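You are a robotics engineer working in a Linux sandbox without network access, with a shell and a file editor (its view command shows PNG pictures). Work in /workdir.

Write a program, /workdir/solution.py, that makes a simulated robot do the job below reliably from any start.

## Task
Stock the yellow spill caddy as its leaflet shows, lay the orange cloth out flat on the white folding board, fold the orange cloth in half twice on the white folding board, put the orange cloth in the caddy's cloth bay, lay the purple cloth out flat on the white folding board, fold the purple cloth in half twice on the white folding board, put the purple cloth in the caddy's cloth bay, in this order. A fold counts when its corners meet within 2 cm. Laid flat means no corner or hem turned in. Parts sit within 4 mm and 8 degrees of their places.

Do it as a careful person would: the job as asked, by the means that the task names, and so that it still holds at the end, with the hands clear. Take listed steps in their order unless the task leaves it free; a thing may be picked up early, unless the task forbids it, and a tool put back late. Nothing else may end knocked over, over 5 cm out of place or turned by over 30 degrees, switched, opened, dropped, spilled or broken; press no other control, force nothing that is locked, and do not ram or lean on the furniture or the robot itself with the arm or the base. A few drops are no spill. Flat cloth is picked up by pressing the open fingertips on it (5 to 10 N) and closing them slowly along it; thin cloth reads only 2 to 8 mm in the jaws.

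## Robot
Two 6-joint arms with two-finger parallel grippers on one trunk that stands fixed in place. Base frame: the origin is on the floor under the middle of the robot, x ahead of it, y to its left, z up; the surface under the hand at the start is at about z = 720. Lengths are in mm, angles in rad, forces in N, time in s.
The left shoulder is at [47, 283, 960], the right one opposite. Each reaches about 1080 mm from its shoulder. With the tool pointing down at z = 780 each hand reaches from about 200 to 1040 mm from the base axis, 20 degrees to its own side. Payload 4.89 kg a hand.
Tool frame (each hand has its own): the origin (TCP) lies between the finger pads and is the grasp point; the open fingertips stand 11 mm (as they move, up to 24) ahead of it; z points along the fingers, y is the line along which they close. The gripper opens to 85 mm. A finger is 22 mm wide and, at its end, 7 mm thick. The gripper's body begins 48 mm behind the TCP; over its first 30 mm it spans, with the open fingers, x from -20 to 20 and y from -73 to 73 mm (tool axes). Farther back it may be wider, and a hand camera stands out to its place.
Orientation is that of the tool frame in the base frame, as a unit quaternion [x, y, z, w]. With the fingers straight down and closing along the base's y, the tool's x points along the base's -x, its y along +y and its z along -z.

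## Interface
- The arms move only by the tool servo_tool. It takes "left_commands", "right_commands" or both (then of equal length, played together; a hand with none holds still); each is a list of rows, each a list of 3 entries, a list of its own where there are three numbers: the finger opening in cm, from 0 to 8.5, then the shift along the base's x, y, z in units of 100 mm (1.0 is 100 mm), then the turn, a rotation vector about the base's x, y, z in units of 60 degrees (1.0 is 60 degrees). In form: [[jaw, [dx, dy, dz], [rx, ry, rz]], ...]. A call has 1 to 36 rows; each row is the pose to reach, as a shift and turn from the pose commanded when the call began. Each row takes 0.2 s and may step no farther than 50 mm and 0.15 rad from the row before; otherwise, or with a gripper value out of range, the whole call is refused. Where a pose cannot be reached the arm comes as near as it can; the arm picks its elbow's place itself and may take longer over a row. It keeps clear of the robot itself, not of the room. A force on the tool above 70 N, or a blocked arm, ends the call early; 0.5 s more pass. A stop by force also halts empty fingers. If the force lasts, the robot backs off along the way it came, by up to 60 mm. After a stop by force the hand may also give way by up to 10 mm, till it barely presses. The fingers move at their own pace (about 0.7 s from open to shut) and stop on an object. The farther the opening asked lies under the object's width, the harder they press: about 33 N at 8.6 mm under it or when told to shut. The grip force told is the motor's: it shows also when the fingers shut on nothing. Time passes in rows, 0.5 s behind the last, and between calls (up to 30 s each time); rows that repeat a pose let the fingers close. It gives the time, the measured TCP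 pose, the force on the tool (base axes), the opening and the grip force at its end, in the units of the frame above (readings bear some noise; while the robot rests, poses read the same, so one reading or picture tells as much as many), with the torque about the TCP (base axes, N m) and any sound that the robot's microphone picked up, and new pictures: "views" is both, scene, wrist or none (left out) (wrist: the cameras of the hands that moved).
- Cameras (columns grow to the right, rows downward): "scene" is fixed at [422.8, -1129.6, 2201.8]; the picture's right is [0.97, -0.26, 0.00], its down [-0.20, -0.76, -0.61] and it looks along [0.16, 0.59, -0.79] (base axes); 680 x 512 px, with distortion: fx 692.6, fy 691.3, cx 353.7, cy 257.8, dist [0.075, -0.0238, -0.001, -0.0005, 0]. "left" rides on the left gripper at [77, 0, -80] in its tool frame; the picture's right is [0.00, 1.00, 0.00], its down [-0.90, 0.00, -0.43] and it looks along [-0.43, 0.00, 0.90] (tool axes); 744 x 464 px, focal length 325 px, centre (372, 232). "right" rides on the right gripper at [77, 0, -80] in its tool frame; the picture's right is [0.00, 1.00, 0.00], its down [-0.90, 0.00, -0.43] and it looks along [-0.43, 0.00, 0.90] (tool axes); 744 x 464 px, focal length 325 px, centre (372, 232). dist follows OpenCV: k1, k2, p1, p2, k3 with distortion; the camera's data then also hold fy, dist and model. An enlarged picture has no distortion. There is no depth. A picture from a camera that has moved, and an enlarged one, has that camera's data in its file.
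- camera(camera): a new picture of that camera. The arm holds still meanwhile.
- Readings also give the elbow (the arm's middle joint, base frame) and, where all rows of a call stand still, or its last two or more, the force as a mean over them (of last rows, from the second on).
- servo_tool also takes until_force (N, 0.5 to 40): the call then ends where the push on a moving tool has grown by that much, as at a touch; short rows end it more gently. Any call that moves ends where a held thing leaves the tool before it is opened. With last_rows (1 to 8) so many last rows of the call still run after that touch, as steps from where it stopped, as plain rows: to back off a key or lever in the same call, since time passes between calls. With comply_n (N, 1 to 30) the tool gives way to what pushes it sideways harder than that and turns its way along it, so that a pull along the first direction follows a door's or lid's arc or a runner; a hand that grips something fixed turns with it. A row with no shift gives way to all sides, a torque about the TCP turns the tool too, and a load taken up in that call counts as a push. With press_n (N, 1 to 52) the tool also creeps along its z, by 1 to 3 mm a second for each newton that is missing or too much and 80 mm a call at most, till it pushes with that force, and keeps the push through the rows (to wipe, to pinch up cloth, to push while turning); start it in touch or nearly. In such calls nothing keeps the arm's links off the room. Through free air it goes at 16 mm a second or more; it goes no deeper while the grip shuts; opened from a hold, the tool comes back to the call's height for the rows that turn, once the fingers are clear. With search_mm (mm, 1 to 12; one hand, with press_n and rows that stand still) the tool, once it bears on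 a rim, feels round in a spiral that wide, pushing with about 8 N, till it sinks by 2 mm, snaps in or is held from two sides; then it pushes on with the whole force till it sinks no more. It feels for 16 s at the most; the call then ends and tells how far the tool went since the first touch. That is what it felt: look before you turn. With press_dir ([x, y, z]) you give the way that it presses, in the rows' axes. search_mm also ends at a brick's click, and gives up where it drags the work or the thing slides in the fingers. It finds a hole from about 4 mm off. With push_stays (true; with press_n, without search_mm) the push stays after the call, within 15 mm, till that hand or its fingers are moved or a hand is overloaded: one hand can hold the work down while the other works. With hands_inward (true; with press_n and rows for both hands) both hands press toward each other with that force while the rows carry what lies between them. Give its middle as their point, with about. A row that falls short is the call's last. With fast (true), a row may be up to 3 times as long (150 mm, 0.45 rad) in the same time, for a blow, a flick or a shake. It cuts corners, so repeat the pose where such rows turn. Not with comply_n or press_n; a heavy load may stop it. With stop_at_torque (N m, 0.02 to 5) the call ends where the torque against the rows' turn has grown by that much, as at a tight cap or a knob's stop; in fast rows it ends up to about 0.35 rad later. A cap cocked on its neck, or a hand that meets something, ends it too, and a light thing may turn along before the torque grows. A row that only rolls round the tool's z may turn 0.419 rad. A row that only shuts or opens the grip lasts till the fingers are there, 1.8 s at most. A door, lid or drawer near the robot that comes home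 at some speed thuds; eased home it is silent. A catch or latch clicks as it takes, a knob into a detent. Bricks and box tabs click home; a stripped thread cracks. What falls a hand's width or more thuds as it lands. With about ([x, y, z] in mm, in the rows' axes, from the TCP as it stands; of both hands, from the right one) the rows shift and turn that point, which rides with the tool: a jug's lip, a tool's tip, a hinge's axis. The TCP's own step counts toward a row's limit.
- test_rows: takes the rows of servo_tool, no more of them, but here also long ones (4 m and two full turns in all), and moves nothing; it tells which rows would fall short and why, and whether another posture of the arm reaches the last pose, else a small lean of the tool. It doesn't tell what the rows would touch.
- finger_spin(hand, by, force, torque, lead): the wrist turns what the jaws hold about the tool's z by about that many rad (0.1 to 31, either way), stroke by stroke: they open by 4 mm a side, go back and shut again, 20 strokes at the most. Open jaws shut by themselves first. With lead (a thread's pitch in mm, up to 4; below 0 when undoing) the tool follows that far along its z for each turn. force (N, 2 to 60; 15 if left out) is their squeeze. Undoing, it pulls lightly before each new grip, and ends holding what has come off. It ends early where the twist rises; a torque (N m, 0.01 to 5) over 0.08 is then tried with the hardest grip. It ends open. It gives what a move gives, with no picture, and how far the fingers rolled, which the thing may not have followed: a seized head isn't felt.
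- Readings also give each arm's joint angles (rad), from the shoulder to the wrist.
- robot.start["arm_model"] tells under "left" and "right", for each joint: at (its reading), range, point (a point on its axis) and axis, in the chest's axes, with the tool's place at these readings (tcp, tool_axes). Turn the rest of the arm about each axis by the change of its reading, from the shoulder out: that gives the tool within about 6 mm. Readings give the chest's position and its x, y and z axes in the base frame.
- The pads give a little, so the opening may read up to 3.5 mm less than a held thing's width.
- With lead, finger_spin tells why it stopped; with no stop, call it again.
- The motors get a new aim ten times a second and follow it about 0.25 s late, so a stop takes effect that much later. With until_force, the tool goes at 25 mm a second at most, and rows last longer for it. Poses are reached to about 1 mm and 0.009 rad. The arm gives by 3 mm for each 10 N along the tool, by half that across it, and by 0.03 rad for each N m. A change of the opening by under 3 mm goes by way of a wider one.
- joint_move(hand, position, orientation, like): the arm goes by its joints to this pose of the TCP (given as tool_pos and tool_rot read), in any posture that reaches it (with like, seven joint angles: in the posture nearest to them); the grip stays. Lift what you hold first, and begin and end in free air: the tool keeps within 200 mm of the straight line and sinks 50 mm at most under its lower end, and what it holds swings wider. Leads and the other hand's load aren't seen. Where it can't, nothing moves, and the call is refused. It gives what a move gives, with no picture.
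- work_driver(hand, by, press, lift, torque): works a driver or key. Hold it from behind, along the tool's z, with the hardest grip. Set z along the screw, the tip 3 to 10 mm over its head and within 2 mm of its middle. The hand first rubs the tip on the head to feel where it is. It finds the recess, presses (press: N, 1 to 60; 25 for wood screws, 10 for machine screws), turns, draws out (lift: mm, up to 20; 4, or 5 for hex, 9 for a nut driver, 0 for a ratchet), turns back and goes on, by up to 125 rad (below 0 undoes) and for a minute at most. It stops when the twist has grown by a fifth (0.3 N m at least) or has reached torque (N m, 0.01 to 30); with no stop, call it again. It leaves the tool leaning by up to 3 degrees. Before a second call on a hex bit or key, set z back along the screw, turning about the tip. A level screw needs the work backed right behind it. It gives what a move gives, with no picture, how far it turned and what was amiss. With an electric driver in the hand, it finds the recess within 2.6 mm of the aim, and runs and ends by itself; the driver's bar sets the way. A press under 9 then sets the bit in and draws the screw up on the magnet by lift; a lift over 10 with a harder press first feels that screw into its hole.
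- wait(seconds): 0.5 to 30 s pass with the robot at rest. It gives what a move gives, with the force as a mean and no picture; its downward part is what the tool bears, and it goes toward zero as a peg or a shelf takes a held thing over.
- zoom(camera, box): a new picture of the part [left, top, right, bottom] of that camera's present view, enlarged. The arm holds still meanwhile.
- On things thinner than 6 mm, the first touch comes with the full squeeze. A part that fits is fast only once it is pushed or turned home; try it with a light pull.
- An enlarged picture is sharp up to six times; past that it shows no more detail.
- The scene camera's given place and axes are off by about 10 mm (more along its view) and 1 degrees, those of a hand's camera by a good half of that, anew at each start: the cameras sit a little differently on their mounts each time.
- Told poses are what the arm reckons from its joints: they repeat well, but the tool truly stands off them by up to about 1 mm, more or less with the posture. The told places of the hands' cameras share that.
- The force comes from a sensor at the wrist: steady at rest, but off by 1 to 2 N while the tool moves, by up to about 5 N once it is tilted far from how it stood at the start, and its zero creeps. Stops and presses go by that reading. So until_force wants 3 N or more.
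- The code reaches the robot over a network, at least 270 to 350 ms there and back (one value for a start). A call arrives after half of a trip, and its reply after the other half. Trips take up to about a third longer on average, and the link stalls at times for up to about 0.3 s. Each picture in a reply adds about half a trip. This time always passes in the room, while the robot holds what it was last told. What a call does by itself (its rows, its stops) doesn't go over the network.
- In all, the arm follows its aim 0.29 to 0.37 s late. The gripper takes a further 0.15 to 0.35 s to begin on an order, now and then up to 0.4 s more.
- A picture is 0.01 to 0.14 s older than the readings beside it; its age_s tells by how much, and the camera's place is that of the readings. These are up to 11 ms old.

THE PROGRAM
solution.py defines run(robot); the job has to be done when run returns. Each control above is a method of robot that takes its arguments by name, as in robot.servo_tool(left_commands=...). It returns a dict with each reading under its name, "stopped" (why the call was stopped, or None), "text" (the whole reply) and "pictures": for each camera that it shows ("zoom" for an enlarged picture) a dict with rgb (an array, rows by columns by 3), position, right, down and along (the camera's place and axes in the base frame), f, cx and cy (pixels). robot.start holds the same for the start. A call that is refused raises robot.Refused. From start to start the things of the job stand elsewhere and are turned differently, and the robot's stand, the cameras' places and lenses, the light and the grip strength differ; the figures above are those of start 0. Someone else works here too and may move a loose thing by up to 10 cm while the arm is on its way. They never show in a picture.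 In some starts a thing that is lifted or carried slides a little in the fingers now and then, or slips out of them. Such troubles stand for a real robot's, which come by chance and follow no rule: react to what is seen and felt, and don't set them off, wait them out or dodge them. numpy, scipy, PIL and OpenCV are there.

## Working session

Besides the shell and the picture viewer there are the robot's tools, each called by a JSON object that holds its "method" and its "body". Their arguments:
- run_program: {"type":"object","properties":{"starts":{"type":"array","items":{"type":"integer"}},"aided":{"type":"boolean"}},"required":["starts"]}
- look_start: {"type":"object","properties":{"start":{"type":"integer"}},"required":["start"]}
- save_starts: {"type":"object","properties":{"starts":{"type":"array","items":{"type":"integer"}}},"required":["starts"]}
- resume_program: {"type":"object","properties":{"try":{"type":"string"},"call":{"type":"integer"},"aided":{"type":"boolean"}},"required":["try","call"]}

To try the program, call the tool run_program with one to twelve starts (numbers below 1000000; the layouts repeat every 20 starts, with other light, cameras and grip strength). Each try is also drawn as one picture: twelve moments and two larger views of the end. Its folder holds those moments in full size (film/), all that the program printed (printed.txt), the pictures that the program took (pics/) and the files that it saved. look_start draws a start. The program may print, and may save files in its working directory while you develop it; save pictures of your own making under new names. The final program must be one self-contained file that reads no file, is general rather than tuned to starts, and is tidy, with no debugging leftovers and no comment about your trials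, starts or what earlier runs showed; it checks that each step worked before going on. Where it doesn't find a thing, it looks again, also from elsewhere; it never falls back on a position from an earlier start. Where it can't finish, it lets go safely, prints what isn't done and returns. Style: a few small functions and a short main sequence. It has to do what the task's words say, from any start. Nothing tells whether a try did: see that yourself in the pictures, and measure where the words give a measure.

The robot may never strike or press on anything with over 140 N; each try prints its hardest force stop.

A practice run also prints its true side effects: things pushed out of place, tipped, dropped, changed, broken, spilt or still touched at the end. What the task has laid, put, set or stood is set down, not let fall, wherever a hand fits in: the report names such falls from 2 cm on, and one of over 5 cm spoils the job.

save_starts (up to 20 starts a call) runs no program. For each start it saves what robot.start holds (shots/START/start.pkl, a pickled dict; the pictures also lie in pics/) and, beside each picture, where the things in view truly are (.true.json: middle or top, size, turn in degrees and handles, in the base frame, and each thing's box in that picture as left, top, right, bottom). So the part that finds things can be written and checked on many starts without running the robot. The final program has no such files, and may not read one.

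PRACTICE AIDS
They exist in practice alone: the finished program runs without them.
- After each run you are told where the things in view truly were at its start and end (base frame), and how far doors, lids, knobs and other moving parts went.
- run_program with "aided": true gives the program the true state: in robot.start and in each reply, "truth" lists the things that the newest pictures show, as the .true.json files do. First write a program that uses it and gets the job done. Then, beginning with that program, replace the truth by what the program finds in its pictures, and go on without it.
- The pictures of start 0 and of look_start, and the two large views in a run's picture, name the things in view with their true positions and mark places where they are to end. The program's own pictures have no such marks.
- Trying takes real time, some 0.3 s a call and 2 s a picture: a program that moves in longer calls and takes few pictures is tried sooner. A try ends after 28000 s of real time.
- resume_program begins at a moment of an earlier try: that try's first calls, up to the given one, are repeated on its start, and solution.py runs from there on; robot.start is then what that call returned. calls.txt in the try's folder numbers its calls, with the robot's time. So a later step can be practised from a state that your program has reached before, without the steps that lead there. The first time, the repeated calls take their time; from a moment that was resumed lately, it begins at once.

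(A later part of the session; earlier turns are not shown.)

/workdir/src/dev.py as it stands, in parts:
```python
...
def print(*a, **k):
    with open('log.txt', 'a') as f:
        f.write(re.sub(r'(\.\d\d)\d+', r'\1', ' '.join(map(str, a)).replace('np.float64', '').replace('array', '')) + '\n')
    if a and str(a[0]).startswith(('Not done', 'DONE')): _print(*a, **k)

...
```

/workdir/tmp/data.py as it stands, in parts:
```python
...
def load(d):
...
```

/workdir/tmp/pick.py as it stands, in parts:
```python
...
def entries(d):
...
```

View /workdir/tmp/m.png

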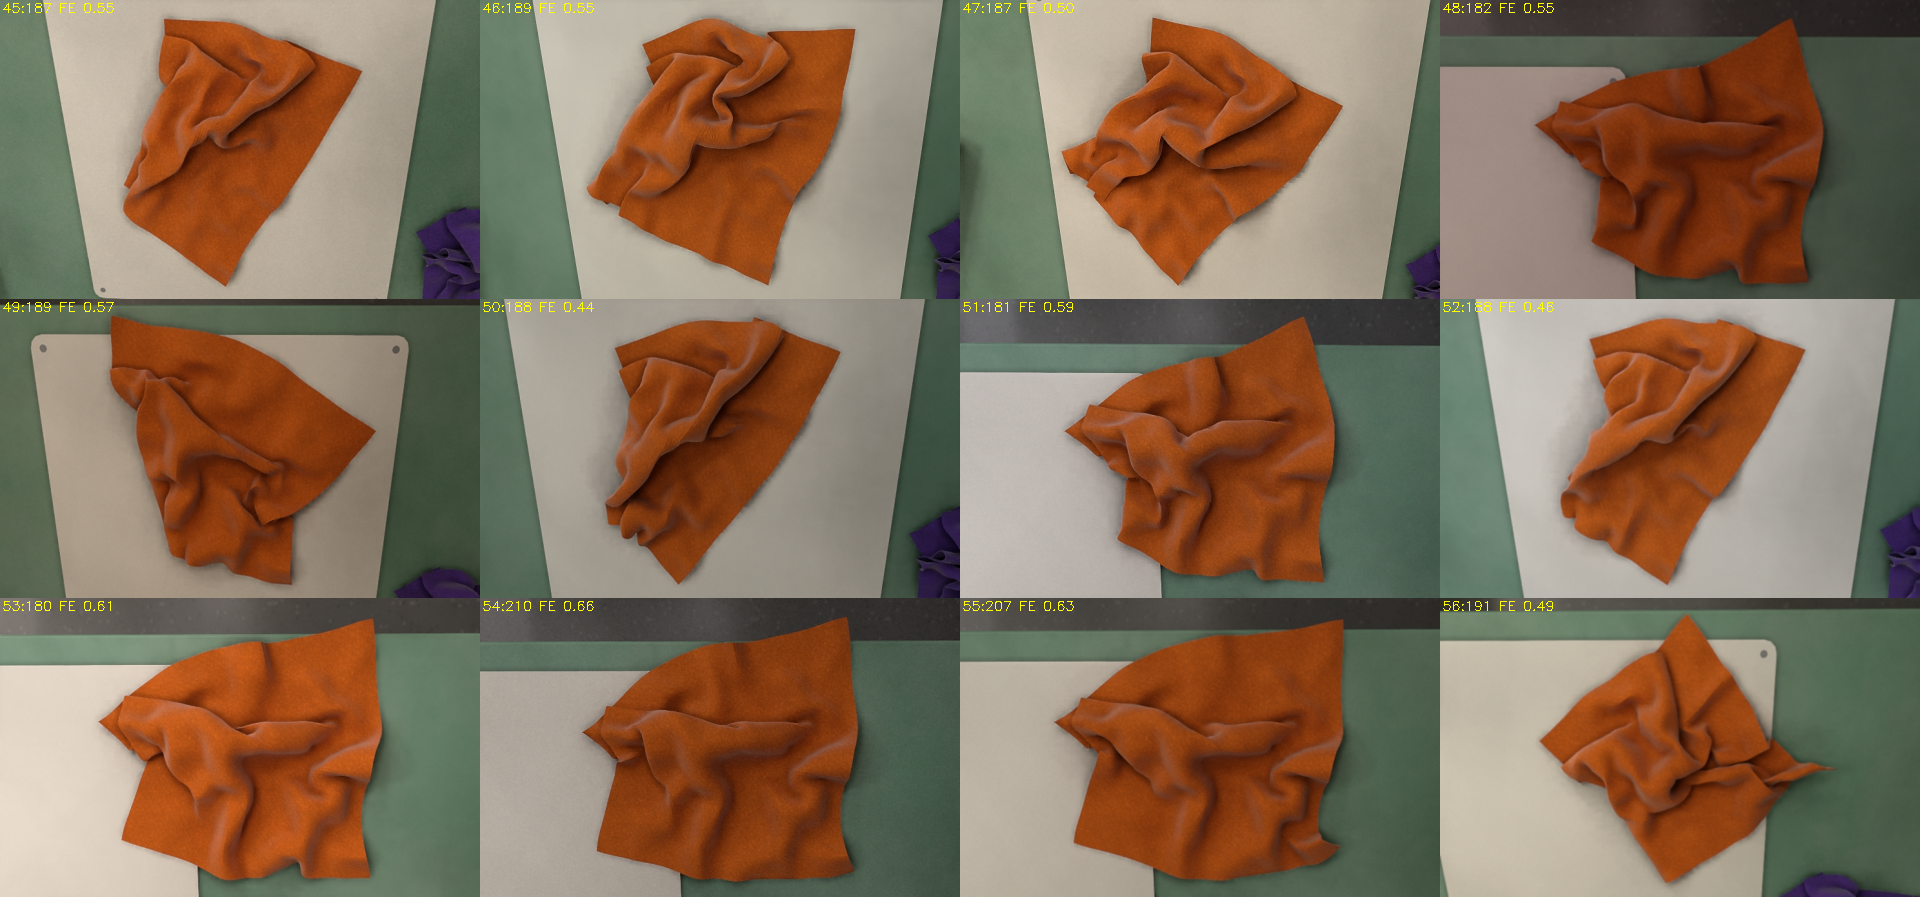

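```bash
cd /workdir && cat > tmp/spreads.py <<'E'
import sys,glob,re
sys.path.insert(0,'tmp')
from pick import entries
for d in sorted(glob.glob(f'runs/{sys.argv[1]}_start*')):
    E=entries(d)
    for a,b in zip(E,E[1:]):
        if b['m']=='SPREAD':
            seg=a['L'][a['line']:b['line']]
            w=[re.findall(r' w([\d.]+)',l) for l in seg if 'pinched' in l]
            mv=[l for l in seg if 'moved' in l]
            wid=re.findall(r'\[ *(-?\d+) +(-?\d+) +(-?\d+)\] F',mv[1]) if len(mv)>1 else ''
            span=int(wid[0][1])-int(wid[2][1]) if len(wid)>2 else (int(wid[0][1])-int(wid[1][1]) if len(wid)==2 else 0)
            p=[l for l in seg if 'pairs' in l][0]
            fl=[l for l in b['L'][b['line']:b['line']+3] if 'flat?' in l]
            print(a['s'],a['f'].split('/')[-1][:3],'P' if a['purple'] else 'O','%.2f->%.2f'%(a['o'],b['o']),w[0] if w else '', span, re.findall(r'\(\(([\d.-]+)\)',p)[:1], re.sub(' +',' ',fl[0][9:]).replace('(','').replace(')','') if fl else '')
E
python3 tmp/spreads.py 069
```

```text
45 197 O 0.59->0.96 ['2.4', '2.4'] 218 ['0.2'] 0.89 [273.6 259.9 273.8 273.6] 20.0 [96, 0.8, 51, 1.3, 39, 11.1, 87, 1.6]
45 247 O 0.94->0.93 ['2.4', '2.4'] 214 ['0.5'] 0.87 [271.1 257.6 271.5 274.9] 23.1 [93, 1.6, 24, 7.1, 42, 10.6, 88, 1.2]
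45 284 O 0.87->0.95 ['2.0', '2.4'] 211 ['0.2'] 0.87 [269.1 263.8 273.6 275. ] 11.9 [85, 0.4, 48, 1.1, 68, 5.4, 72, 0.7]
45 307 O 0.95->0.88 ['2.4', '2.4'] 206 ['0.6'] 0.82 [274.3 247.8 267.7 258.6] 21.3 [86, 0.7, 24, 2.4, 101, 0.5, 71, 1.4]
45 342 O 0.89->0.97 ['2.4', '2.4'] 215 ['0.3'] 0.90 [257.6 276.9 254.1 274.6] 13.5 [71, 1.4, 85, 1.1, 61, 0.7, 117, 0.7]
45 366 O 0.97->0.95 ['2.4', '2.4'] 214 ['-0.1'] 0.88 [273.1 267.9 255. 274.5] 14.5 [73, 1.1, 78, 2.0, 35, 2.7, 118, 0.7]
45 432 O 0.40->0.73 ['2.8', '2.4'] 183 ['1.2'] 0.66 [260.1 240.8 254.1 212.1] 24.4 [68, 1.6, 77, 2.4, 51, 6.1, 109, 1.0]
45 454 O 0.73->0.68 ['2.4', '2.4'] 203 ['0.8'] 0.64 [249.2 247.5 264.7 218.5] 31.7 [69, 1.5, 67, 5.1, 39, 4.8, 101, 0.9]
45 486 O 0.73->0.91 ['2.4', '2.4'] 212 ['0.7'] 0.85 [280.9 267.2 248.9 262.5] 20.8 [109, 2.5, 26, 4.4, 72, 3.3, 92, 0.1]
46 189 O 0.55->0.88 ['2.4', '2.0'] 179 ['1.8'] 0.81 [246.4 271.9 274. 250.9] 26.9 [89, 1.8, 95, 2.1, 61, 1.0, 83, 1.6]
46 223 O 0.82->1.00 ['2.4', '2.4'] 215 ['-0.1'] 0.93 [276.6 268.7 279.4 272.7] 18.8 [93, 1.7, 49, 0.9, 81, 2.1, 90, 1.2]
46 434 O 0.50->0.85 ['2.0', '3.5'] 194 ['7.5'] 
47 198 O 0.52->1.00 ['2.0', '2.3'] 219 ['0.9'] 0.94 [273.8 269. 277.6 273. ] 13.4 [90, 1.5, 73, 0.7, 80, 1.5, 88, 1.1]
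47 361 O 0.33->0.59 ['8.7', '2.3'] 134 ['7.3'] 
47 394 O 0.60->0.97 ['2.3', '2.3'] 215 ['-0.5'] 0.89 [256.6 275.7 270.5 264.6] 13.3 [71, 2.4, 80, 1.1, 86, 0.8, 89, 0.8]
47 417 O 0.97->0.97 ['2.3', '2.3'] 214 ['-0.5'] 0.89 [252.2 273.8 270.4 266.9] 13.2 [73, 1.8, 93, 1.0, 77, 1.0, 88, 1.8]
47 439 O 0.97->0.96 ['2.3', '2.3'] 209 ['2.0'] 0.90 [256.7 273.6 270. 269. ] 10.9 [71, 2.2, 95, 0.7, 81, 0.9, 89, 1.0]
47 462 O 0.96->0.97 ['2.3', '2.3'] 208 ['1.9'] 0.91 [264.4 272.6 271.1 268. ] 10.6 [74, 2.1, 90, 0.9, 83, 0.4, 88, 1.6]
48 216 O 0.75->0.71 ['4.8', '1.9'] 206 ['2.7'] 0.65 [256.8 257.3 184.1 211.5] 27.3 [76, 1.7, 58, 7.5, 92, 4.8, 128, 0.9]
48 252 O 0.75->0.94 ['1.9', '2.4'] 219 ['0.1'] 0.89 [278.3 277. 257.7 270.3] 16.0 [85, 2.5, 43, 3.3, 74, 4.8, 82, 1.4]
48 275 O 0.94->0.91 ['1.7', '2.4'] 216 ['1.5'] 0.85 [272.8 269.1 250.9 269.9] 20.0 [85, 2.2, 18, 10.7, 76, 3.9, 83, 1.0]
48 401 O 0.34->0.57 ['1.9', '4.3'] 220 ['6.8'] 0.52 [248.9 285.2 88.1 264.2] 26.2 [92, 1.0, 28, 13.0, 100, 5.0, 68, 0.5]
48 438 O 0.57->0.95 ['1.9', '2.4'] 206 ['1.0'] 0.89 [270.3 266.2 274.9 269.9] 23.6 [88, 2.5, 32, 0.3, 81, 2.7, 88, 1.0]
48 461 O 0.95->0.92 ['1.9', '2.4'] 208 ['0.5'] 0.86 [267.1 265.6 262.2 270.1] 21.6 [89, 2.8, 33, 1.8, 84, 2.8, 85, 1.1]
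49 250 O 0.42->0.84 ['2.4', '2.4'] 211 ['4.0'] 0.77 [253.6 268.3 274.5 220.4] 35.7 [94, 0.6, 23, 7.3, 92, 0.6, 80, 2.8]
49 284 O 0.70->0.89 ['2.4', '2.4'] 212 ['0.4'] 0.83 [262.6 255. 273.1 233.8] 8.8 [87, 2.8, 85, 2.4, 81, 0.2, 87, 2.0]
49 308 O 0.89->0.86 ['2.4', '2.0'] 214 ['-0.2'] 0.81 [260.6 265.3 271. 236.6] 22.9 [89, 1.9, 69, 5.0, 67, 0.2, 88, 2.3]
49 340 O 0.86->0.94 ['2.0', '2.4'] 210 ['-0.3'] 0.87 [275.1 262.2 277.2 262.1] 12.8 [80, 2.6, 67, 0.6, 83, 1.3, 60, 5.4]
49 364 O 0.94->0.95 ['2.0', '2.4'] 212 ['-0.9'] 0.88 [274.4 262.9 270.2 259.6] 8.2 [79, 3.2, 71, 0.5, 84, 1.5, 58, 6.7]
49 387 O 0.95->0.95 ['2.0', '2.4'] 211 ['1.2'] 0.88 [275.9 269.8 270.4 261.6] 13.4 [78, 3.3, 73, 0.5, 84, 1.6, 61, 5.3]
49 409 O 0.95->0.96 ['2.4', '2.4'] 210 ['1.1'] 0.89 [276.7 270.9 269.7 260.2] 11.8 [81, 1.6, 82, 0.2, 83, 2.1, 69, 2.1]
50 218 O 0.47->0.99 ['1.9', '2.5'] 219 ['-0.9'] 0.92 [273.7 270.5 268.8 272.7] 13.0 [96, 0.3, 71, 0.6, 77, 1.3, 86, 1.1]
50 364 O 0.37->0.70 ['2.8', '2.5'] 218 ['4.8'] 0.65 [270.3 248.3 126.5 247.5] 20.1 [89, 2.1, 85, 1.5, 114, 0.3, 119, 0.6]
50 398 O 0.69->0.96 ['2.5', '2.8'] 208 ['0.7'] 0.90 [278.2 269.7 263.2 269.3] 16.0 [81, 2.9, 81, 1.6, 71, 3.3, 74, 2.2]
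51 207 O 0.75->0.96 ['8.7', '3.1'] 214 ['0.6'] 0.90 [272.4 266.7 256.5 268.7] 10.7 [87, 2.3, 76, 2.8, 87, 1.4, 87, 0.6]
51 268 O 0.82->0.95 ['3.1', '1.9'] 212 ['-0.8'] 0.88 [260.2 268.5 265.8 270.8] 11.6 [86, 0.4, 80, 2.8, 66, 2.9, 86, 1.0]
51 291 O 0.95->0.96 ['3.1', '1.9'] 212 ['0.1'] 0.89 [257. 269.1 268.9 271.6] 11.8 [85, 0.4, 83, 2.3, 69, 2.1, 87, 1.6]
51 315 O 0.96->0.94 ['2.8', '1.9'] 215 ['1.7'] 0.88 [258.3 270.1 266.9 272.9] 11.9 [86, 0.4, 81, 2.4, 61, 3.0, 84, 2.0]
51 384 O 0.39->0.70 ['2.5', '2.5'] 219 ['8.2'] 0.65 [266.7 268.8 134.5 268.5] 10.8 [84, 0.7, 97, 1.4, 98, 4.7, 80, 1.8]
51 420 O 0.71->0.94 ['2.8', '1.9'] 210 ['-0.4'] 0.89 [256.4 267.5 264.4 267.9] 12.2 [89, 0.7, 81, 3.0, 69, 1.7, 104, 0.5]
51 443 O 0.94->0.95 ['2.8', '1.9'] 208 ['-0.1'] 0.89 [256.4 270.7 261.5 267.8] 13.0 [89, 0.6, 84, 2.5, 70, 1.3, 105, 1.0]
51 466 O 0.95->0.98 ['2.5', '1.9'] 210 ['1.8'] 0.91 [265.1 269. 262.2 267.8] 13.1 [91, 0.4, 88, 1.1, 64, 2.1, 105, 0.9]
52 198 O 0.45->0.97 ['2.0', '2.3'] 219 ['0.9'] 0.90 [269.8 264.4 280. 275.8] 22.2 [93, 1.7, 43, 0.9, 65, 2.4, 85, 1.8]
52 222 O 0.97->0.91 ['2.3', '2.3'] 210 ['-0.2'] 0.84 [267.4 262.1 259.9 274.3] 24.8 [93, 1.6, 7, 31.5, 70, 3.3, 86, 1.4]
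52 273 O 0.78->0.96 ['2.3', '2.3'] 218 ['-1.5'] 0.90 [261.1 277.7 269.7 274.3] 13.1 [73, 0.2, 76, 1.9, 67, 1.8, 91, 1.8]
53 180 O 0.61->0.98 ['3.2', '2.6'] 219 ['3.0'] 0.92 [257.9 273.9 273.1 275.6] 11.3 [88, 0.5, 84, 1.7, 71, 2.1, 79, 2.6]
53 217 O 0.91->1.00 ['2.6', '1.9'] 214 ['-0.5'] 0.93 [265.7 275.9 271.5 273.1] 9.2 [83, 0.4, 78, 0.1, 81, 0.5, 84, 1.4]
53 403 P 0.59->0.98 ['1.9', '3.2'] 218 ['1.4'] 0.92 [267.8 272.1 279.5 276.8] 15.6 [87, 1.6, 48, 1.6, 81, 1.7, 87, 1.7]
54 210 O 0.66->0.99 ['3.2', '1.9'] 219 ['3.3'] 0.93 [270.6 267.4 274.9 274.6] 9.8 [88, 0.5, 79, 1.6, 81, 1.2, 83, 1.8]
54 416 P 0.59->1.00 ['1.6', '2.4'] 219 ['1.1'] 0.95 [278.3 277.2 278.1 274. ] 7.8 [88, 0.1, 68, 2.3, 80, 1.2, 75, 2.0]
55 219 O 0.69->0.78 ['5.3', '2.3'] 219 ['1.5'] 0.71 [270.6 260. 151.8 280.8] 13.9 [76, 1.4, 89, 1.0, 67, 0.3, 85, 2.5]
55 244 O 0.78->0.70 ['5.6', '2.3'] 207 ['-0.1'] 0.64 [265.9 260.9 170.3 205.3] 14.8 [76, 1.7, 96, 0.7, 78, 0.6, 128, 0.9]
55 295 O 0.41->0.90 ['2.6', '2.6'] 168 ['2.2'] 0.84 [263.1 223. 273.8 276.3] 22.8 [83, 0.3, 122, 0.4, 27, 5.8, 85, 1.2]
55 329 O 0.75->0.99 ['2.3', '2.3'] 212 ['0.0'] 0.91 [264.9 274.2 261.3 265.3] 12.5 [74, 0.3, 96, 0.7, 71, 0.4, 112, 4.0]
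55 353 O 0.99->0.97 ['2.3', '2.3'] 209 ['-0.6'] 0.9 [260. 272.2 258.8 266.6] 12.2 [75, 0.4, 83, 1.7, 71, 0.5, 113, 2.9]
55 375 O 0.97->0.96 ['2.3', '2.3'] 203 ['1.2'] 0.89 [270.4 266.2 256.5 269. ] 10.8 [74, 0.6, 86, 0.8, 59, 0.7, 112, 3.5]
55 398 O 0.96->0.89 ['2.3', '2.3'] 203 ['1.3'] 0.83 [270.5 265.9 259.9 244.6] 9.3 [75, 0.7, 84, 1.3, 62, 0.3, 102, 0.5]
55 421 O 0.89->0.89 ['2.6', '2.0'] 207 ['1.6'] 0.82 [270.1 266.4 257.3 244.7] 9.3 [75, 0.2, 84, 1.0, 53, 0.8, 103, 0.4]
55 444 O 0.89->0.91 ['2.6', '2.0'] 205 ['1.7'] 0.84 [265.4 274.9 261.6 239.4] 11.5 [76, 0.2, 80, 1.9, 75, 0.2, 107, 0.3]
55 466 O 0.91->0.93 ['2.3', '2.3'] 215 ['1.1'] 0.86 [263.3 274.6 264.4 242.3] 11.8 [74, 0.4, 90, 1.1, 76, 0.5, 104, 0.3]
56 191 O 0.49->0.69 ['2.3', '2.0'] 158 ['2.3'] 0.62 [251.7 221.3 217.8 223.4] 26.8 [91, 1.0, 71, 6.7, 1, 266.9, 81, 1.9]
56 243 O 0.68->0.92 ['2.3', '2.6'] 207 ['2.0'] 0.85 [260. 239.1 267.7 268.4] 32.0 [112, 0.2, 21, 7.5, 86, 0.8, 94, 1.4]
56 339 O 0.38->0.79 ['3.3', '2.6'] 172 ['3.3'] 0.73 [246.4 215. 253.1 269.8] 32.9 [100, 0.6, 117, 1.5, 15, 23.0, 80, 1.8]
56 374 O 0.68->0.90 ['2.3', '2.3'] 213 ['1.0'] 0.83 [263.8 275.5 261. 240. ] 16.3 [66, 2.0, 86, 2.4, 65, 1.0, 108, 0.4]
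56 396 O 0.90->0.88 ['2.3', '2.0'] 213 ['-0.4'] 0.82 [261.2 275.7 263.1 239.4] 17.2 [64, 2.1, 82, 2.4, 80, 1.0, 108, 0.4]
56 419 O 0.88->0.88 ['2.3', '2.3'] 216 ['1.5'] 0.82 [254.6 273.8 262.5 239.6] 14.9 [66, 1.9, 91, 1.5, 72, 0.9, 105, 0.4]
56 443 O 0.88->0.84 ['2.3', '2.0'] 209 ['1.3'] 0.79 [259.1 257.5 264.2 240.8] 24.4 [68, 1.3, 76, 3.8, 85, 0.4, 105, 0.4]
```

```bash
cd /workdir && python3 tmp/pick.py 069 "s in ('53','54') and (purple and o<0.7 or o<0.35)" 4 480 16; grep -A400 -m1 "^CADDY" runs/069_start53/log.txt | grep -v "press\|rubbed" | head -22 | cut -c1-260; grep -A400 -m1 "^DONE" runs/069_start53/log.txt | grep "rated\|pairs\|TURN\|FETCH\|SPREAD\|== seen\|pinched" | head -32 | cut -c1-250
```

```text
30
CADDY Caddy(centre=([ 789.6, -414.1]), yaw=(-2.20)) 253.4
      true [[745, 402, 721], [621, 398, 721], [648, 230, 724], [787, 245, 747]] open 0.34 top 778.0 d [124 197 165 170 227 142]
== seen 0 orange open 0.34 top 778.0 [124 142 165 170 197 227]
   flat? 0.30 [135.1 161.9 124.5 167.4] 29.4 [(95, (0.6)), (59, (6.2)), (53, (10.9)), (81, (2.1))]
   rated 0.3 [((3.8), ([650., 233.])), ((5.6), ([784., 241.])), ((8.0), ([797., 320.])), ((6.9), ([785., 359.])), ((6.0), ([746., 399.])), ((9.7), ([711., 406.])), ((2.7), ([621., 398.]))]
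   pairs [((8.5), ([650., 233.]), ([621., 398.])), ((12.0), ([784., 241.]), ([650., 233.]))]
   FETCH
   close look [649.6 232.7] [(([647.9, 229.8]), 68, 88, (1.4))]
   pinched t=271.9 l [658 260 750] F[0 0 2] w4.8 g29; 
   moved t=274.4 l [656 155 771] F[0 0 0] w4.5 g29; 
   moved t=275.8 l [656 155 754] F[0 0 4] w4.8 g29; 
      true [[802, 385, 721], [569, 371, 720], [652, 126, 731], [761, 136, 724]] open 0.61 top 769.0 d [233 299 252 259 303 110]
== seen 0 orange open 0.61 top 769.0 [110 233 252 259 299 303]
   flat? 0.57 [107.6 249.8 231.  257.6] 35.4 [(83, (0.6)), (85, (2.2)), (76, (1.7)), (80, (2.9))]
   rated 0.57 [((1.7), ([652., 127.])), ((1.2), ([759., 136.])), ((3.6), ([799., 320.])), ((1.5), ([799., 382.])), ((1.6), ([568., 371.]))]
   pairs [((3.0), ([799., 382.]), ([759., 136.])), ((3.9), ([568., 371.]), ([799., 382.])), ((4.2), ([652., 127.]), ([568., 371.]))]
   close look [798.7 382.3] [(([801.5, 385.2]), -123, 66, (1.6))]
   close look [758.9 135.7] [(([760.6, 135.9]), 115, 86, (1.4))]
   pinched t=305.1 l [781 352 747] F[0 1 0] w3.2 g28; r [750 173 749] F[0 0 1] w2.6 g29; 
   SPREAD far
   moved t=309.6 l [ 686  120 1066] F[0 0 0] w3.2 g29; r [ 683  -60 1067] F[0 0 0] w2.6 g29; 
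   moved t=313.3 l [ 686  139 1067] F[ 1 -2  0] w3.2 g29; r [ 683  -80 1066] F[0 2 0] w2.6 g29; 
== seen 0 purple open 0.34 top 766.0 [ 93 147 178 185 214 218]
   rated 0.31 [((4.2), ([1002.,  255.])), ((3.3), ([1020.,  287.])), ((1.3), ([959., 426.])), ((6.1), ([930., 407.])), ((2.8), ([864., 414.])), ((4.0), ([862., 232.]))]
   pairs [((7.3), ([959., 426.]), ([1020.,  287.])), ((8.5), ([959., 426.]), ([1002.,  255.])), ((9.3), ([862., 232.]), ([864., 414.]))]
   FETCH
   pinched t=658.7 l [987 295 749] F[0 0 2] w3.8 g29; 
== seen 0 purple open 0.38 top 765.0 [ 43 152 175 197 225 227]
   rated 0.34 [((1.4), ([822., 197.])), ((1.0), ([947., 206.])), ((1.2), ([935., 372.])), ((2.5), ([874., 422.])), ((5.0), ([741., 311.])), ((5.5), ([773., 257.])), ((5.2), ([794., 218.]))]
   pairs [((4.4), ([935., 372.]), ([947., 206.])), ((5.4), ([874., 422.]), ([947., 206.])), ((8.5), ([947., 206.]), ([794., 218.]))]
   FETCH
   pinched t=698.5 l [921 223 747] F[0 0 0] w1.9 g29; 
== seen 0 purple open 0.38 top 764.0 [ 50 107 148 199 228 251]
   rated 0.34 [((1.1), ([802., 143.])), ((4.1), ([930., 278.])), ((1.6), ([915., 368.])), ((5.9), ([744., 347.])), ((4.6), ([740., 282.])), ((4.4), ([739., 234.])), ((2.3), ([754., 205.]))]
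   pairs [((7.1), ([930., 278.]), ([802., 143.])), ((8.8), ([802., 143.]), ([744., 347.])), ((9.0), ([802., 143.]), ([740., 282.]))]
   FETCH
   pinched t=737.9 l [805 175 750] F[0 0 0] w3.2 g29; 
== seen 0 purple open 0.41 top 771.0 [ 84 132 195 209 214 259]
   rated 0.37 [((1.4), ([919., 273.])), ((6.8), ([773., 357.])), ((3.9), ([726., 301.])), ((2.4), ([710., 204.])), ((2.2), ([743.,  89.]))]
   pairs [((4.8), ([919., 273.]), ([743.,  89.])), ((8.4), ([743.,  89.]), ([726., 301.]))]
   TURN 44
== seen 0 purple open 0.59 top 756.0 [178 212 228 238 258 343]
   rated 0.56 [((1.6), ([ 788., -134.])), ((4.4), ([866.,  21.])), ((1.3), ([879.,  91.])), ((4.4), ([798., 177.])), ((1.2), ([750., 215.])), ((2.0), ([632.,  20.]))]
   pairs [((1.4), ([879.,  91.]), ([ 788., -134.])), ((4.0), ([632.,  20.]), ([750., 215.])), ((4.6), ([750., 215.]), ([879.,  91.]))]
   pinched t=792.0 l [849  68 750] F[0 1 0] w1.9 g29; r [784 -90 750] F[0 0 1] w3.2 g29; 
   SPREAD far
== seen 0 purple open 0.98 top 734.0 [268 272 277 280 381 395]
== seen 2 purple open 0.54 top 741.0 [  8  14 272 273 274 275]
== seen 4 purple open 0.28 top 748.0 [10 11 15 15 16 17]
```

View /workdir/tmp/m.png

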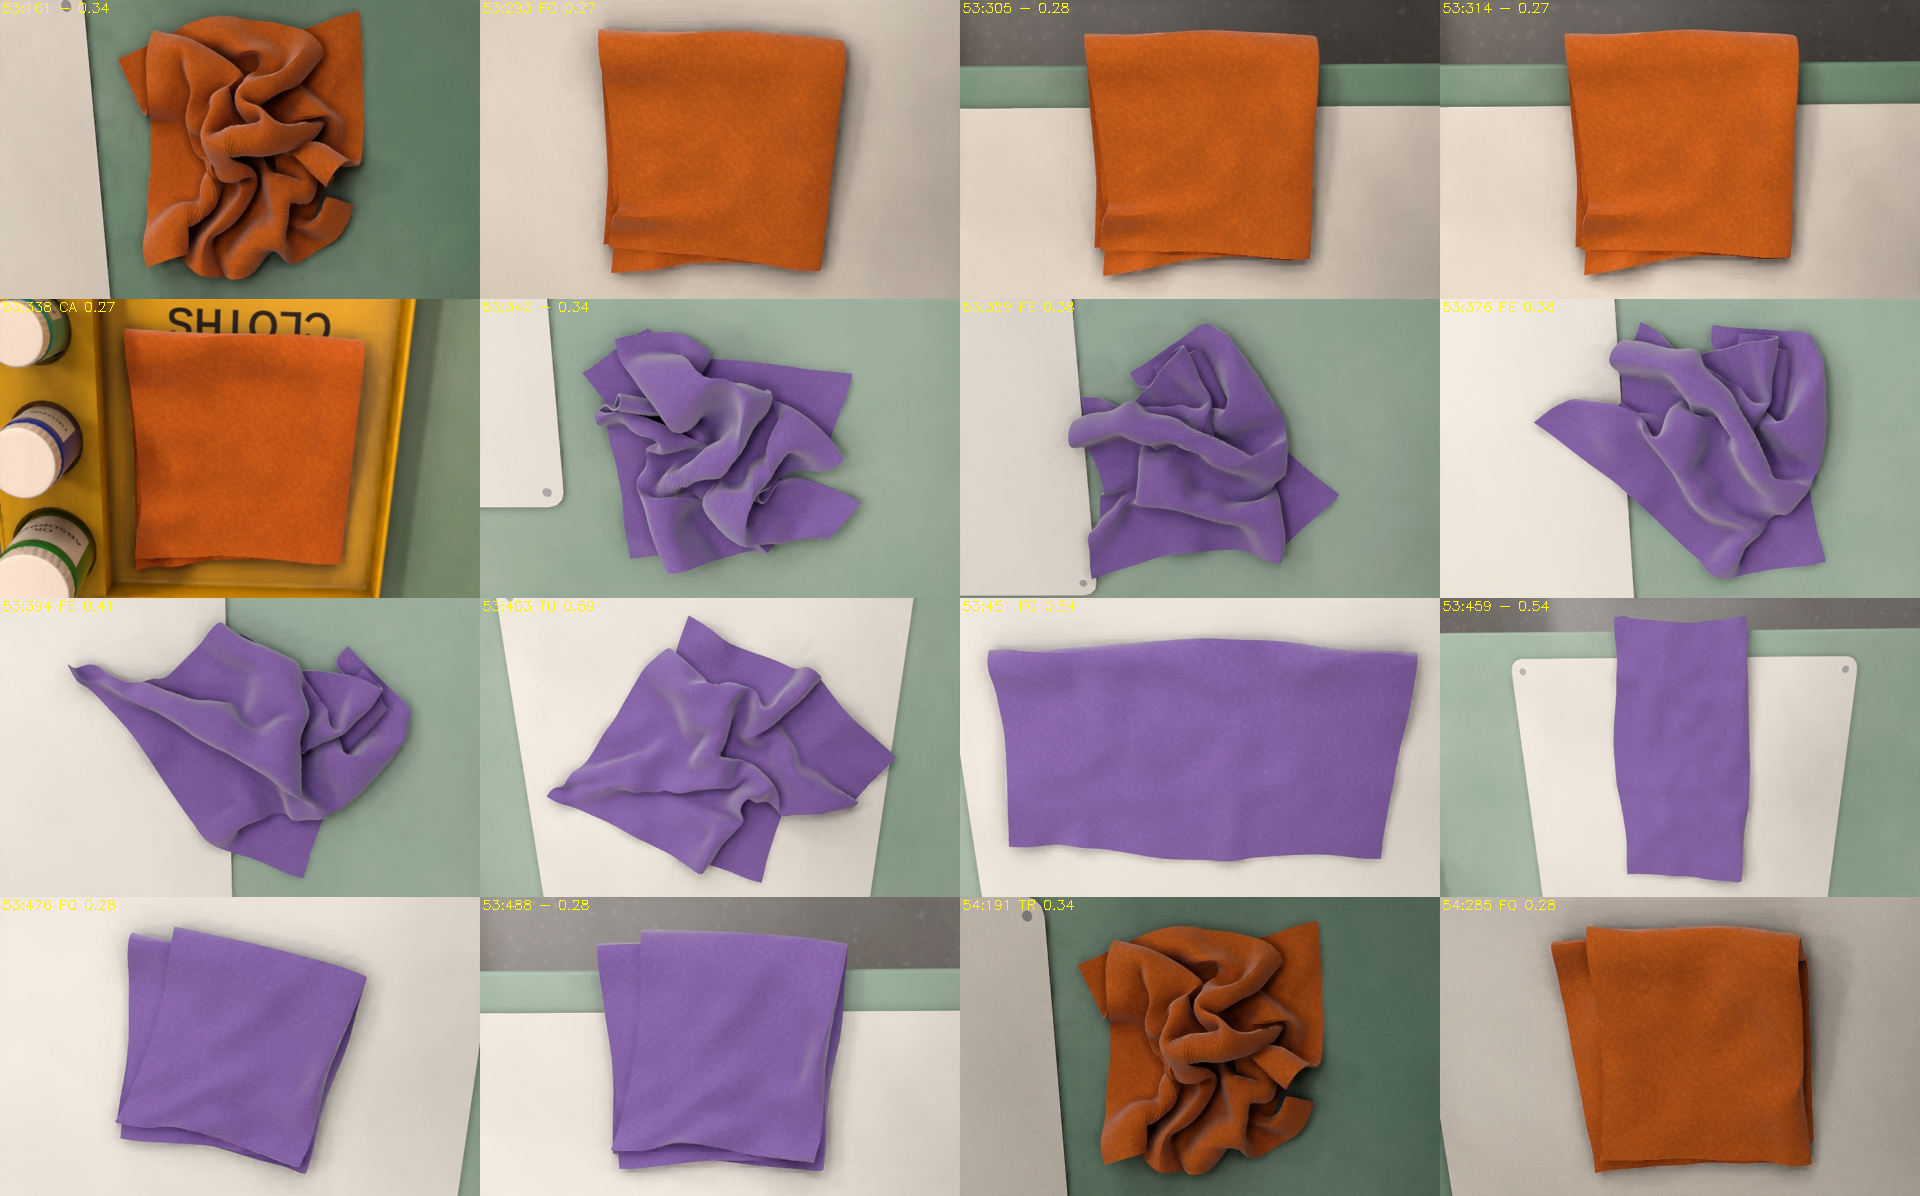

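```bash
cd /workdir && for s in 53 54; do grep -A400 -m1 "^DONE" runs/069_start$s/log.txt | grep -B1 "== seen 0" | grep true | cut -c1-100; echo; done; cat > tmp/folds.py <<'E'
import sys,glob,re,numpy as np
sys.path.insert(0,'tmp')
from pick import entries
np.set_printoptions(linewidth=200)
def trues(seg): return [np.array(eval(l.strip()[5:l.strip().index(']]')+2])) for l in seg if l.strip().startswith('true')]
for d in sorted(glob.glob(f'runs/{sys.argv[1]}_start*')):
    E=entries(d); v=[l for l in E[0]['L'] if l.startswith('VARIANT')] if E else ''
    for a,b in zip(E,E[1:]):
        if b['m']=='FOLDED':
            A,B=a['true'],b['true']; seg=a['L'][a['line']:b['line']]
            w=[re.findall(r' w([\d.]+)',l) for l in seg if 'bitten t' in l][-1]
            land=trues(seg[[i for i,l in enumerate(seg) if 'landed t' in l][-1]:])[0]
            o=np.argsort(A[:,0]); 
            if a['o']>0.7:
                top=sorted(o[:2],key=lambda i:-A[i,1]); low=sorted(o[2:],key=lambda i:-A[i,1])
                print(a['s'],v[0][8:] if v else '','P' if a['purple'] else 'O','F1 %.2f'%a['o'],w,'landed',[(land[t]-land[l])[:2].tolist() for t,l in zip(top,low)],'after',[(B[t]-B[l])[:2].tolist() for t,l in zip(top,low)],'low moved',[(B[l]-A[l])[:2].tolist() for l in low],'hems',A[top[0],1]-A[top[1],1],A[low[0],1]-A[low[1],1])
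            else:
                top,low=o[:2],o[2:]; m=B[low].mean(0)
                print(a['s'],v[0][8:] if v else '','P' if a['purple'] else 'O','   F2',w,'landed',(land[top].mean(0)-land[low].mean(0))[:2].round().tolist(),'after',(B[top].mean(0)-m)[:2].round().tolist(),'top',(B[top]-m)[:,:2].round().astype(int).tolist(),'low',(B[low]-m)[:,:2].round().astype(int).tolist(),'low moved',(m-A[low].mean(0))[:2].round().tolist(),'max',round(np.linalg.norm(B[:,None]-B[None],axis=2).max()))
        if b['m']=='CARRY':
            f=lambda B: round(np.linalg.norm(B[:,None]-B[None],axis=2).max())
            seg=a['L'][a['line']:b['line']]; w=[re.findall(r' w([\d.]+)',l) for l in seg if 'bitten t' in l]
            print(a['s'],v[0][8:] if v else '','P' if a['purple'] else 'O','       BAY',w,f(a['true']),'->',f(b['true']))
E
python3 tmp/folds.py 069; ls shots | head -3; python3 - <<'E'
import json,glob
f=glob.glob('/workdir/shots/0/**/*scene*.true.json',recursive=True)[0]
for t in json.load(open(f)) if isinstance(json.load(open(f)),list) else json.load(open(f))['things']:
    if 'cloth' in t['name']: print(t)
E
```

```text
      true [[958, 425, 732], [866, 414, 721], [864, 229, 721], [1009, 255, 721]] open 0.34 top 766.0
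      true [[947, 207, 731], [874, 422, 721], [778, 250, 722], [795, 211, 722]] open 0.38 top 765.0 
      true [[804, 144, 729], [916, 369, 721], [740, 277, 721], [737, 227, 723]] open 0.38 top 764.0 
      true [[739, 90, 737], [920, 274, 721], [727, 303, 721], [718, 220, 723]] open 0.41 top 771.0 d
      true [[787, -127, 733], [880, 92, 724], [751, 214, 725], [633, 19, 724]] open 0.59 top 756.0 d
      true [[928, -107, 731], [940, 165, 724], [661, 184, 724], [660, -93, 724]] open 0.98 top 734.0

      true [[958, 426, 732], [865, 414, 721], [864, 229, 721], [1009, 256, 721]] open 0.34 top 766.0
      true [[947, 215, 731], [873, 427, 721], [782, 250, 721], [782, 247, 722]] open 0.38 top 768.0 
      true [[951, 217, 730], [873, 428, 721], [782, 250, 721], [782, 247, 721]] open 0.38 top 768.0 
      true [[795, 152, 728], [923, 364, 721], [752, 257, 721], [752, 249, 722]] open 0.34 top 769.0 
      true [[774, 75, 724], [781, -156, 724], [816, -12, 724], [666, 146, 731]] open 0.47 top 772.0 
      true [[789, 2, 724], [704, -238, 721], [892, -55, 729], [669, 90, 731]] open 0.58 top 763.0 d 
      true [[829, 40, 724], [592, -60, 729], [856, -71, 729], [802, 189, 731]] open 0.59 top 757.0 d
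      true [[657, 179, 728], [655, -95, 727], [934, -101, 735], [933, 170, 731]] open 1.0 top 735.0 

46 1 O F1 0.98 ['2.0', '2.0'] landed [[-15, -1], [-14, -1]] after [[20, 0], [6, -1]] low moved [[-3, 0], [10, 0]] hems 274 272
46 1 O    F2 ['8.4', '2.4'] landed [-11.0, -0.0] after [14.0, -4.0] top [[17, -6], [12, -2]] low [[3, 10], [-3, -10]] low moved [-6.0, 0.0] max 21
47 1 O F1 0.99 ['2.0', '1.7'] landed [[-6, -3], [-16, -3]] after [[19, -3], [-2, -3]] low moved [[-10, 4], [7, 1]] hems 274 271
47 1 O    F2 ['2.9', '2.3'] landed [-13.0, -10.0] after [9.0, -10.0] top [[14, -10], [4, -10]] low [[-4, -10], [4, 10]] low moved [-6.0, 2.0] max 22
49 1 O F1 0.97 ['2.0', '1.5'] landed [[-13, 3], [-14, -2]] after [[15, 2], [1, -1]] low moved [[4, 1], [-1, -1]] hems 275 271
49 1 O    F2 ['2.4', '2.4'] landed [-11.0, -6.0] after [8.0, -4.0] top [[12, -2], [2, -5]] low [[-2, 7], [2, -7]] low moved [14.0, 7.0] max 17
50 1 O F1 0.98 ['1.9', '1.9'] landed [[-26, -4], [-16, -4]] after [[23, -4], [4, -4]] low moved [[7, 1], [7, 1]] hems 274 272
50 1 O    F2 ['2.8', '2.5'] landed [-18.0, -8.0] after [1.0, -10.0] top [[6, -11], [-4, -9]] low [[-2, -12], [2, 12]] low moved [-1.0, 2.0] max 24
50 1 O F1 0.96 ['1.9', '1.9'] landed [[-12, -2], [-13, 4]] after [[14, 2], [1, 0]] low moved [[1, 3], [10, -1]] hems 269 266
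50 1 O    F2 ['2.5', '2.5'] landed [-14.0, -10.0] after [-4.0, -10.0] top [[-2, -10], [-6, -10]] low [[0, -7], [0, 7]] low moved [10.0, 2.0] max 18
51 0 O F1 0.98 ['1.6', '1.6'] landed [[-24, 4], [-13, -3]] after [[-10, 2], [4, -4]] low moved [[11, 2], [-8, -1]] hems 272 267
52 1 O F1 0.98 ['2.0', '1.7'] landed [[-18, 1], [-14, -1]] after [[3, 1], [22, 0]] low moved [[8, -2], [-5, -1]] hems 275 274
52 1 O    F2 ['2.3', '2.3'] landed [-20.0, 1.0] after [28.0, 1.0] top [[31, -10], [25, 12]] low [[0, 2], [0, -2]] low moved [8.0, 2.0] max 38
52 1 O        BAY [['3.5']] 37 -> 47
53 0 O F1 0.99 ['1.6', '1.9'] landed [[-17, 1], [-16, 1]] after [[-5, 1], [9, 0]] low moved [[4, -2], [0, 0]] hems 275 278
53 0 O    F2 ['2.6', '2.6'] landed [-14.0, -2.0] after [10.0, 2.0] top [[19, 2], [0, 2]] low [[0, -2], [0, 2]] low moved [-4.0, -0.0] max 19
53 0 O        BAY [['3.8']] 19 -> 18
53 0 P F1 0.97 ['1.6', '1.6'] landed [[-20, 2], [-14, 1]] after [[14, 2], [1, 1]] low moved [[-2, 1], [10, -1]] hems 277 271
53 0 P    F2 ['2.6', '2.6'] landed [-14.0, -2.0] after [3.0, -6.0] top [[-4, -6], [10, -4]] low [[0, 8], [0, -8]] low moved [8.0, 2.0] max 17
54 0 O F1 0.99 ['1.6', '1.9'] landed [[-15, 1], [-14, 1]] after [[2, 2], [10, -3]] low moved [[-1, 2], [0, -1]] hems 275 270
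54 0 O    F2 ['2.4', '2.4'] landed [-13.0, 0.0] after [8.0, 0.0] top [[12, -2], [2, 2]] low [[0, 2], [0, -2]] low moved [12.0, 6.0] max 14
54 0 O        BAY [['3.2']] 16 -> 33
54 0 P F1 1.00 ['1.6', '1.6'] landed [[-13, 4], [-16, -2]] after [[-1, 7], [-1, -1]] low moved [[8, -5], [5, -3]] hems 274 272
54 0 P    F2 ['2.4', '2.4'] landed [-12.0, -4.0] after [11.0, -4.0] top [[12, -5], [10, -4]] low [[-2, 5], [2, -5]] low moved [16.0, 0.0] max 17
0
1
10
{'name': 'orange cloth', 'centre': [704.0, 321.0, 736.0], 'corners': [[648.0, 230.0, 724.0], [787.0, 245.0, 747.0], [769.0, 388.0, 724.0], [621.0, 398.0, 721.0]], 'top_z': 778.0, 'own_corners': [[745.0, 402.0, 721.0], [621.0, 398.0, 721.0], [648.0, 230.0, 724.0], [787.0, 245.0, 747.0]], 'lies_open': 0.34, 'box': [280, 144, 345, 182]}
{'name': "caddy's cloth bay", 'top': [805.0, -376.0, 724.0], 'size': [172.0, 320.0], 'yaw': -102.0}
{'name': 'purple cloth', 'centre': [919.0, 318.0, 733.0], 'corners': [[864.0, 229.0, 721.0], [1009.0, 255.0, 721.0], [970.0, 419.0, 726.0], [866.0, 414.0, 721.0]], 'top_z': 766.0, 'own_corners': [[958.0, 425.0, 732.0], [866.0, 414.0, 721.0], [864.0, 229.0, 721.0], [1009.0, 255.0, 721.0]], 'lies_open': 0.34, 'box': [356, 130, 415, 181]}
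```

```bash
cd /workdir && cat > tmp/folds2.py <<'E'
import sys,glob,re,numpy as np
sys.path.insert(0,'tmp')
from pick import entries
np.set_printoptions(linewidth=200,suppress=True,precision=2)
def trues(seg): return [np.array(eval(l.strip()[5:l.strip().index(']]')+2])) for l in seg if l.strip().startswith('true')]
R=[]
for d in sorted(glob.glob(f'runs/{sys.argv[1]}_start*')):
    E=entries(d)
    for a,b in zip(E,E[1:]):
        if b['m']=='FOLDED' and a['o']>0.7:
            A,B=a['true'],b['true']; seg=a['L'][a['line']:b['line']]
            sw=trues(seg[[i for i,l in enumerate(seg) if 'swung t' in l][-1]:])[0]
            la=trues(seg[[i for i,l in enumerate(seg) if 'landed t' in l][-1]:])[0]
            bi=trues(seg[[i for i,l in enumerate(seg) if 'bitten t' in l][-1]:])[0]
            o=np.argsort(A[:,0]); top=sorted(o[:2],key=lambda i:-A[i,1]); low=sorted(o[2:],key=lambda i:-A[i,1])
            for t,l in zip(top,low):
                print(a['s'],'near',A[t],'far',A[l],'len',A[l,0]-A[t,0],'low: bitten',bi[l,0]-A[l,0],'swung',sw[l,0]-A[l,0],'landed',la[l,0]-A[l,0],'end',B[l,0]-A[l,0],'| top landed',la[t]-la[l],'after',B[t,0]-B[l,0])
                R.append([A[l,0]-A[t,0],A[t,0],sw[l,0]-A[l,0],B[t,0]-B[l,0]])
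R=np.array(R); X=np.c_[R[:,:3]-R[:,:3].mean(0),np.ones(len(R))]; c=np.linalg.lstsq(X,R[:,3],rcond=None)[0]; print(c,(X@c-R[:,3]).std())
E
python3 tmp/folds2.py 069
```

```text
46 near [566 167 714] far [842 156 724] len 276 low: bitten 0 swung -5 landed -3 end -3 | top landed [-15  -1  26] after 20
46 near [ 567 -107  713] far [ 841 -116  729] len 274 low: bitten -1 swung 10 landed 11 end 10 | top landed [-14  -1  24] after 6
47 near [563 167 721] far [842 155 725] len 279 low: bitten 0 swung -3 landed -10 end -10 | top landed [-6 -3 29] after 19
47 near [ 570 -107  710] far [ 841 -116  727] len 271 low: bitten -1 swung 6 landed 6 end 7 | top landed [-16  -3  17] after -2
49 near [558 166 720] far [833 166 727] len 275 low: bitten 0 swung 1 landed 1 end 4 | top landed [-13   3  29] after 15
49 near [ 568 -109  712] far [ 845 -105  729] len 277 low: bitten 0 swung 0 landed -1 end -1 | top landed [-14  -2  18] after 1
50 near [558 164 717] far [835 158 725] len 277 low: bitten -2 swung -5 landed 8 end 7 | top landed [-26  -4  31] after 23
50 near [ 564 -110  719] far [ 840 -114  728] len 276 low: bitten 0 swung 7 landed 8 end 7 | top landed [-16  -4  25] after 4
50 near [558 163 706] far [828 167 726] len 270 low: bitten 0 swung 2 landed 2 end 1 | top landed [-12  -2  33] after 14
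50 near [ 571 -106  711] far [837 -99 739] len 266 low: bitten 0 swung -1 landed -1 end 10 | top landed [-13   4   6] after 1
51 near [564 167 719] far [841 175 724] len 277 low: bitten 0 swung 4 landed 6 end 11 | top landed [-24   4  23] after -10
51 near [ 568 -105  722] far [839 -92 724] len 271 low: bitten 0 swung -4 landed -8 end -8 | top landed [-13  -3  21] after 4
52 near [562 167 717] far [835 177 732] len 273 low: bitten 0 swung 7 landed 8 end 8 | top landed [-18   1  26] after 3
52 near [ 560 -108  716] far [830 -97 729] len 270 low: bitten -1 swung -7 landed -7 end -5 | top landed [-14  -1  29] after 22
53 near [567 167 717] far [840 176 730] len 273 low: bitten 0 swung 3 landed 3 end 4 | top landed [-17   1  15] after -5
53 near [ 563 -108  714] far [ 837 -102  727] len 274 low: bitten 0 swung -1 landed -1 end 0 | top landed [-16   1  26] after 9
53 near [569 167 713] far [845 151 724] len 276 low: bitten -1 swung -7 landed -2 end -2 | top landed [-20   2  24] after 14
53 near [ 567 -110  716] far [ 838 -120  732] len 271 low: bitten 0 swung 9 landed 8 end 10 | top landed [-14   1  17] after 1
54 near [565 169 716] far [842 167 724] len 277 low: bitten 0 swung 0 landed -1 end -1 | top landed [-15   1  22] after 2
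54 near [ 562 -106  720] far [ 838 -103  724] len 276 low: bitten 0 swung 0 landed 1 end 0 | top landed [-14   1  31] after 10
54 near [566 167 723] far [841 159 731] len 275 low: bitten 0 swung -5 landed -6 end 8 | top landed [-13   4  14] after -1
54 near [ 563 -107  721] far [ 844 -113  733] len 281 low: bitten 0 swung 7 landed 6 end 5 | top landed [-16  -2  17] after -1
[-0.19 -1.22 -0.92  6.77] 5.907181098932169
```

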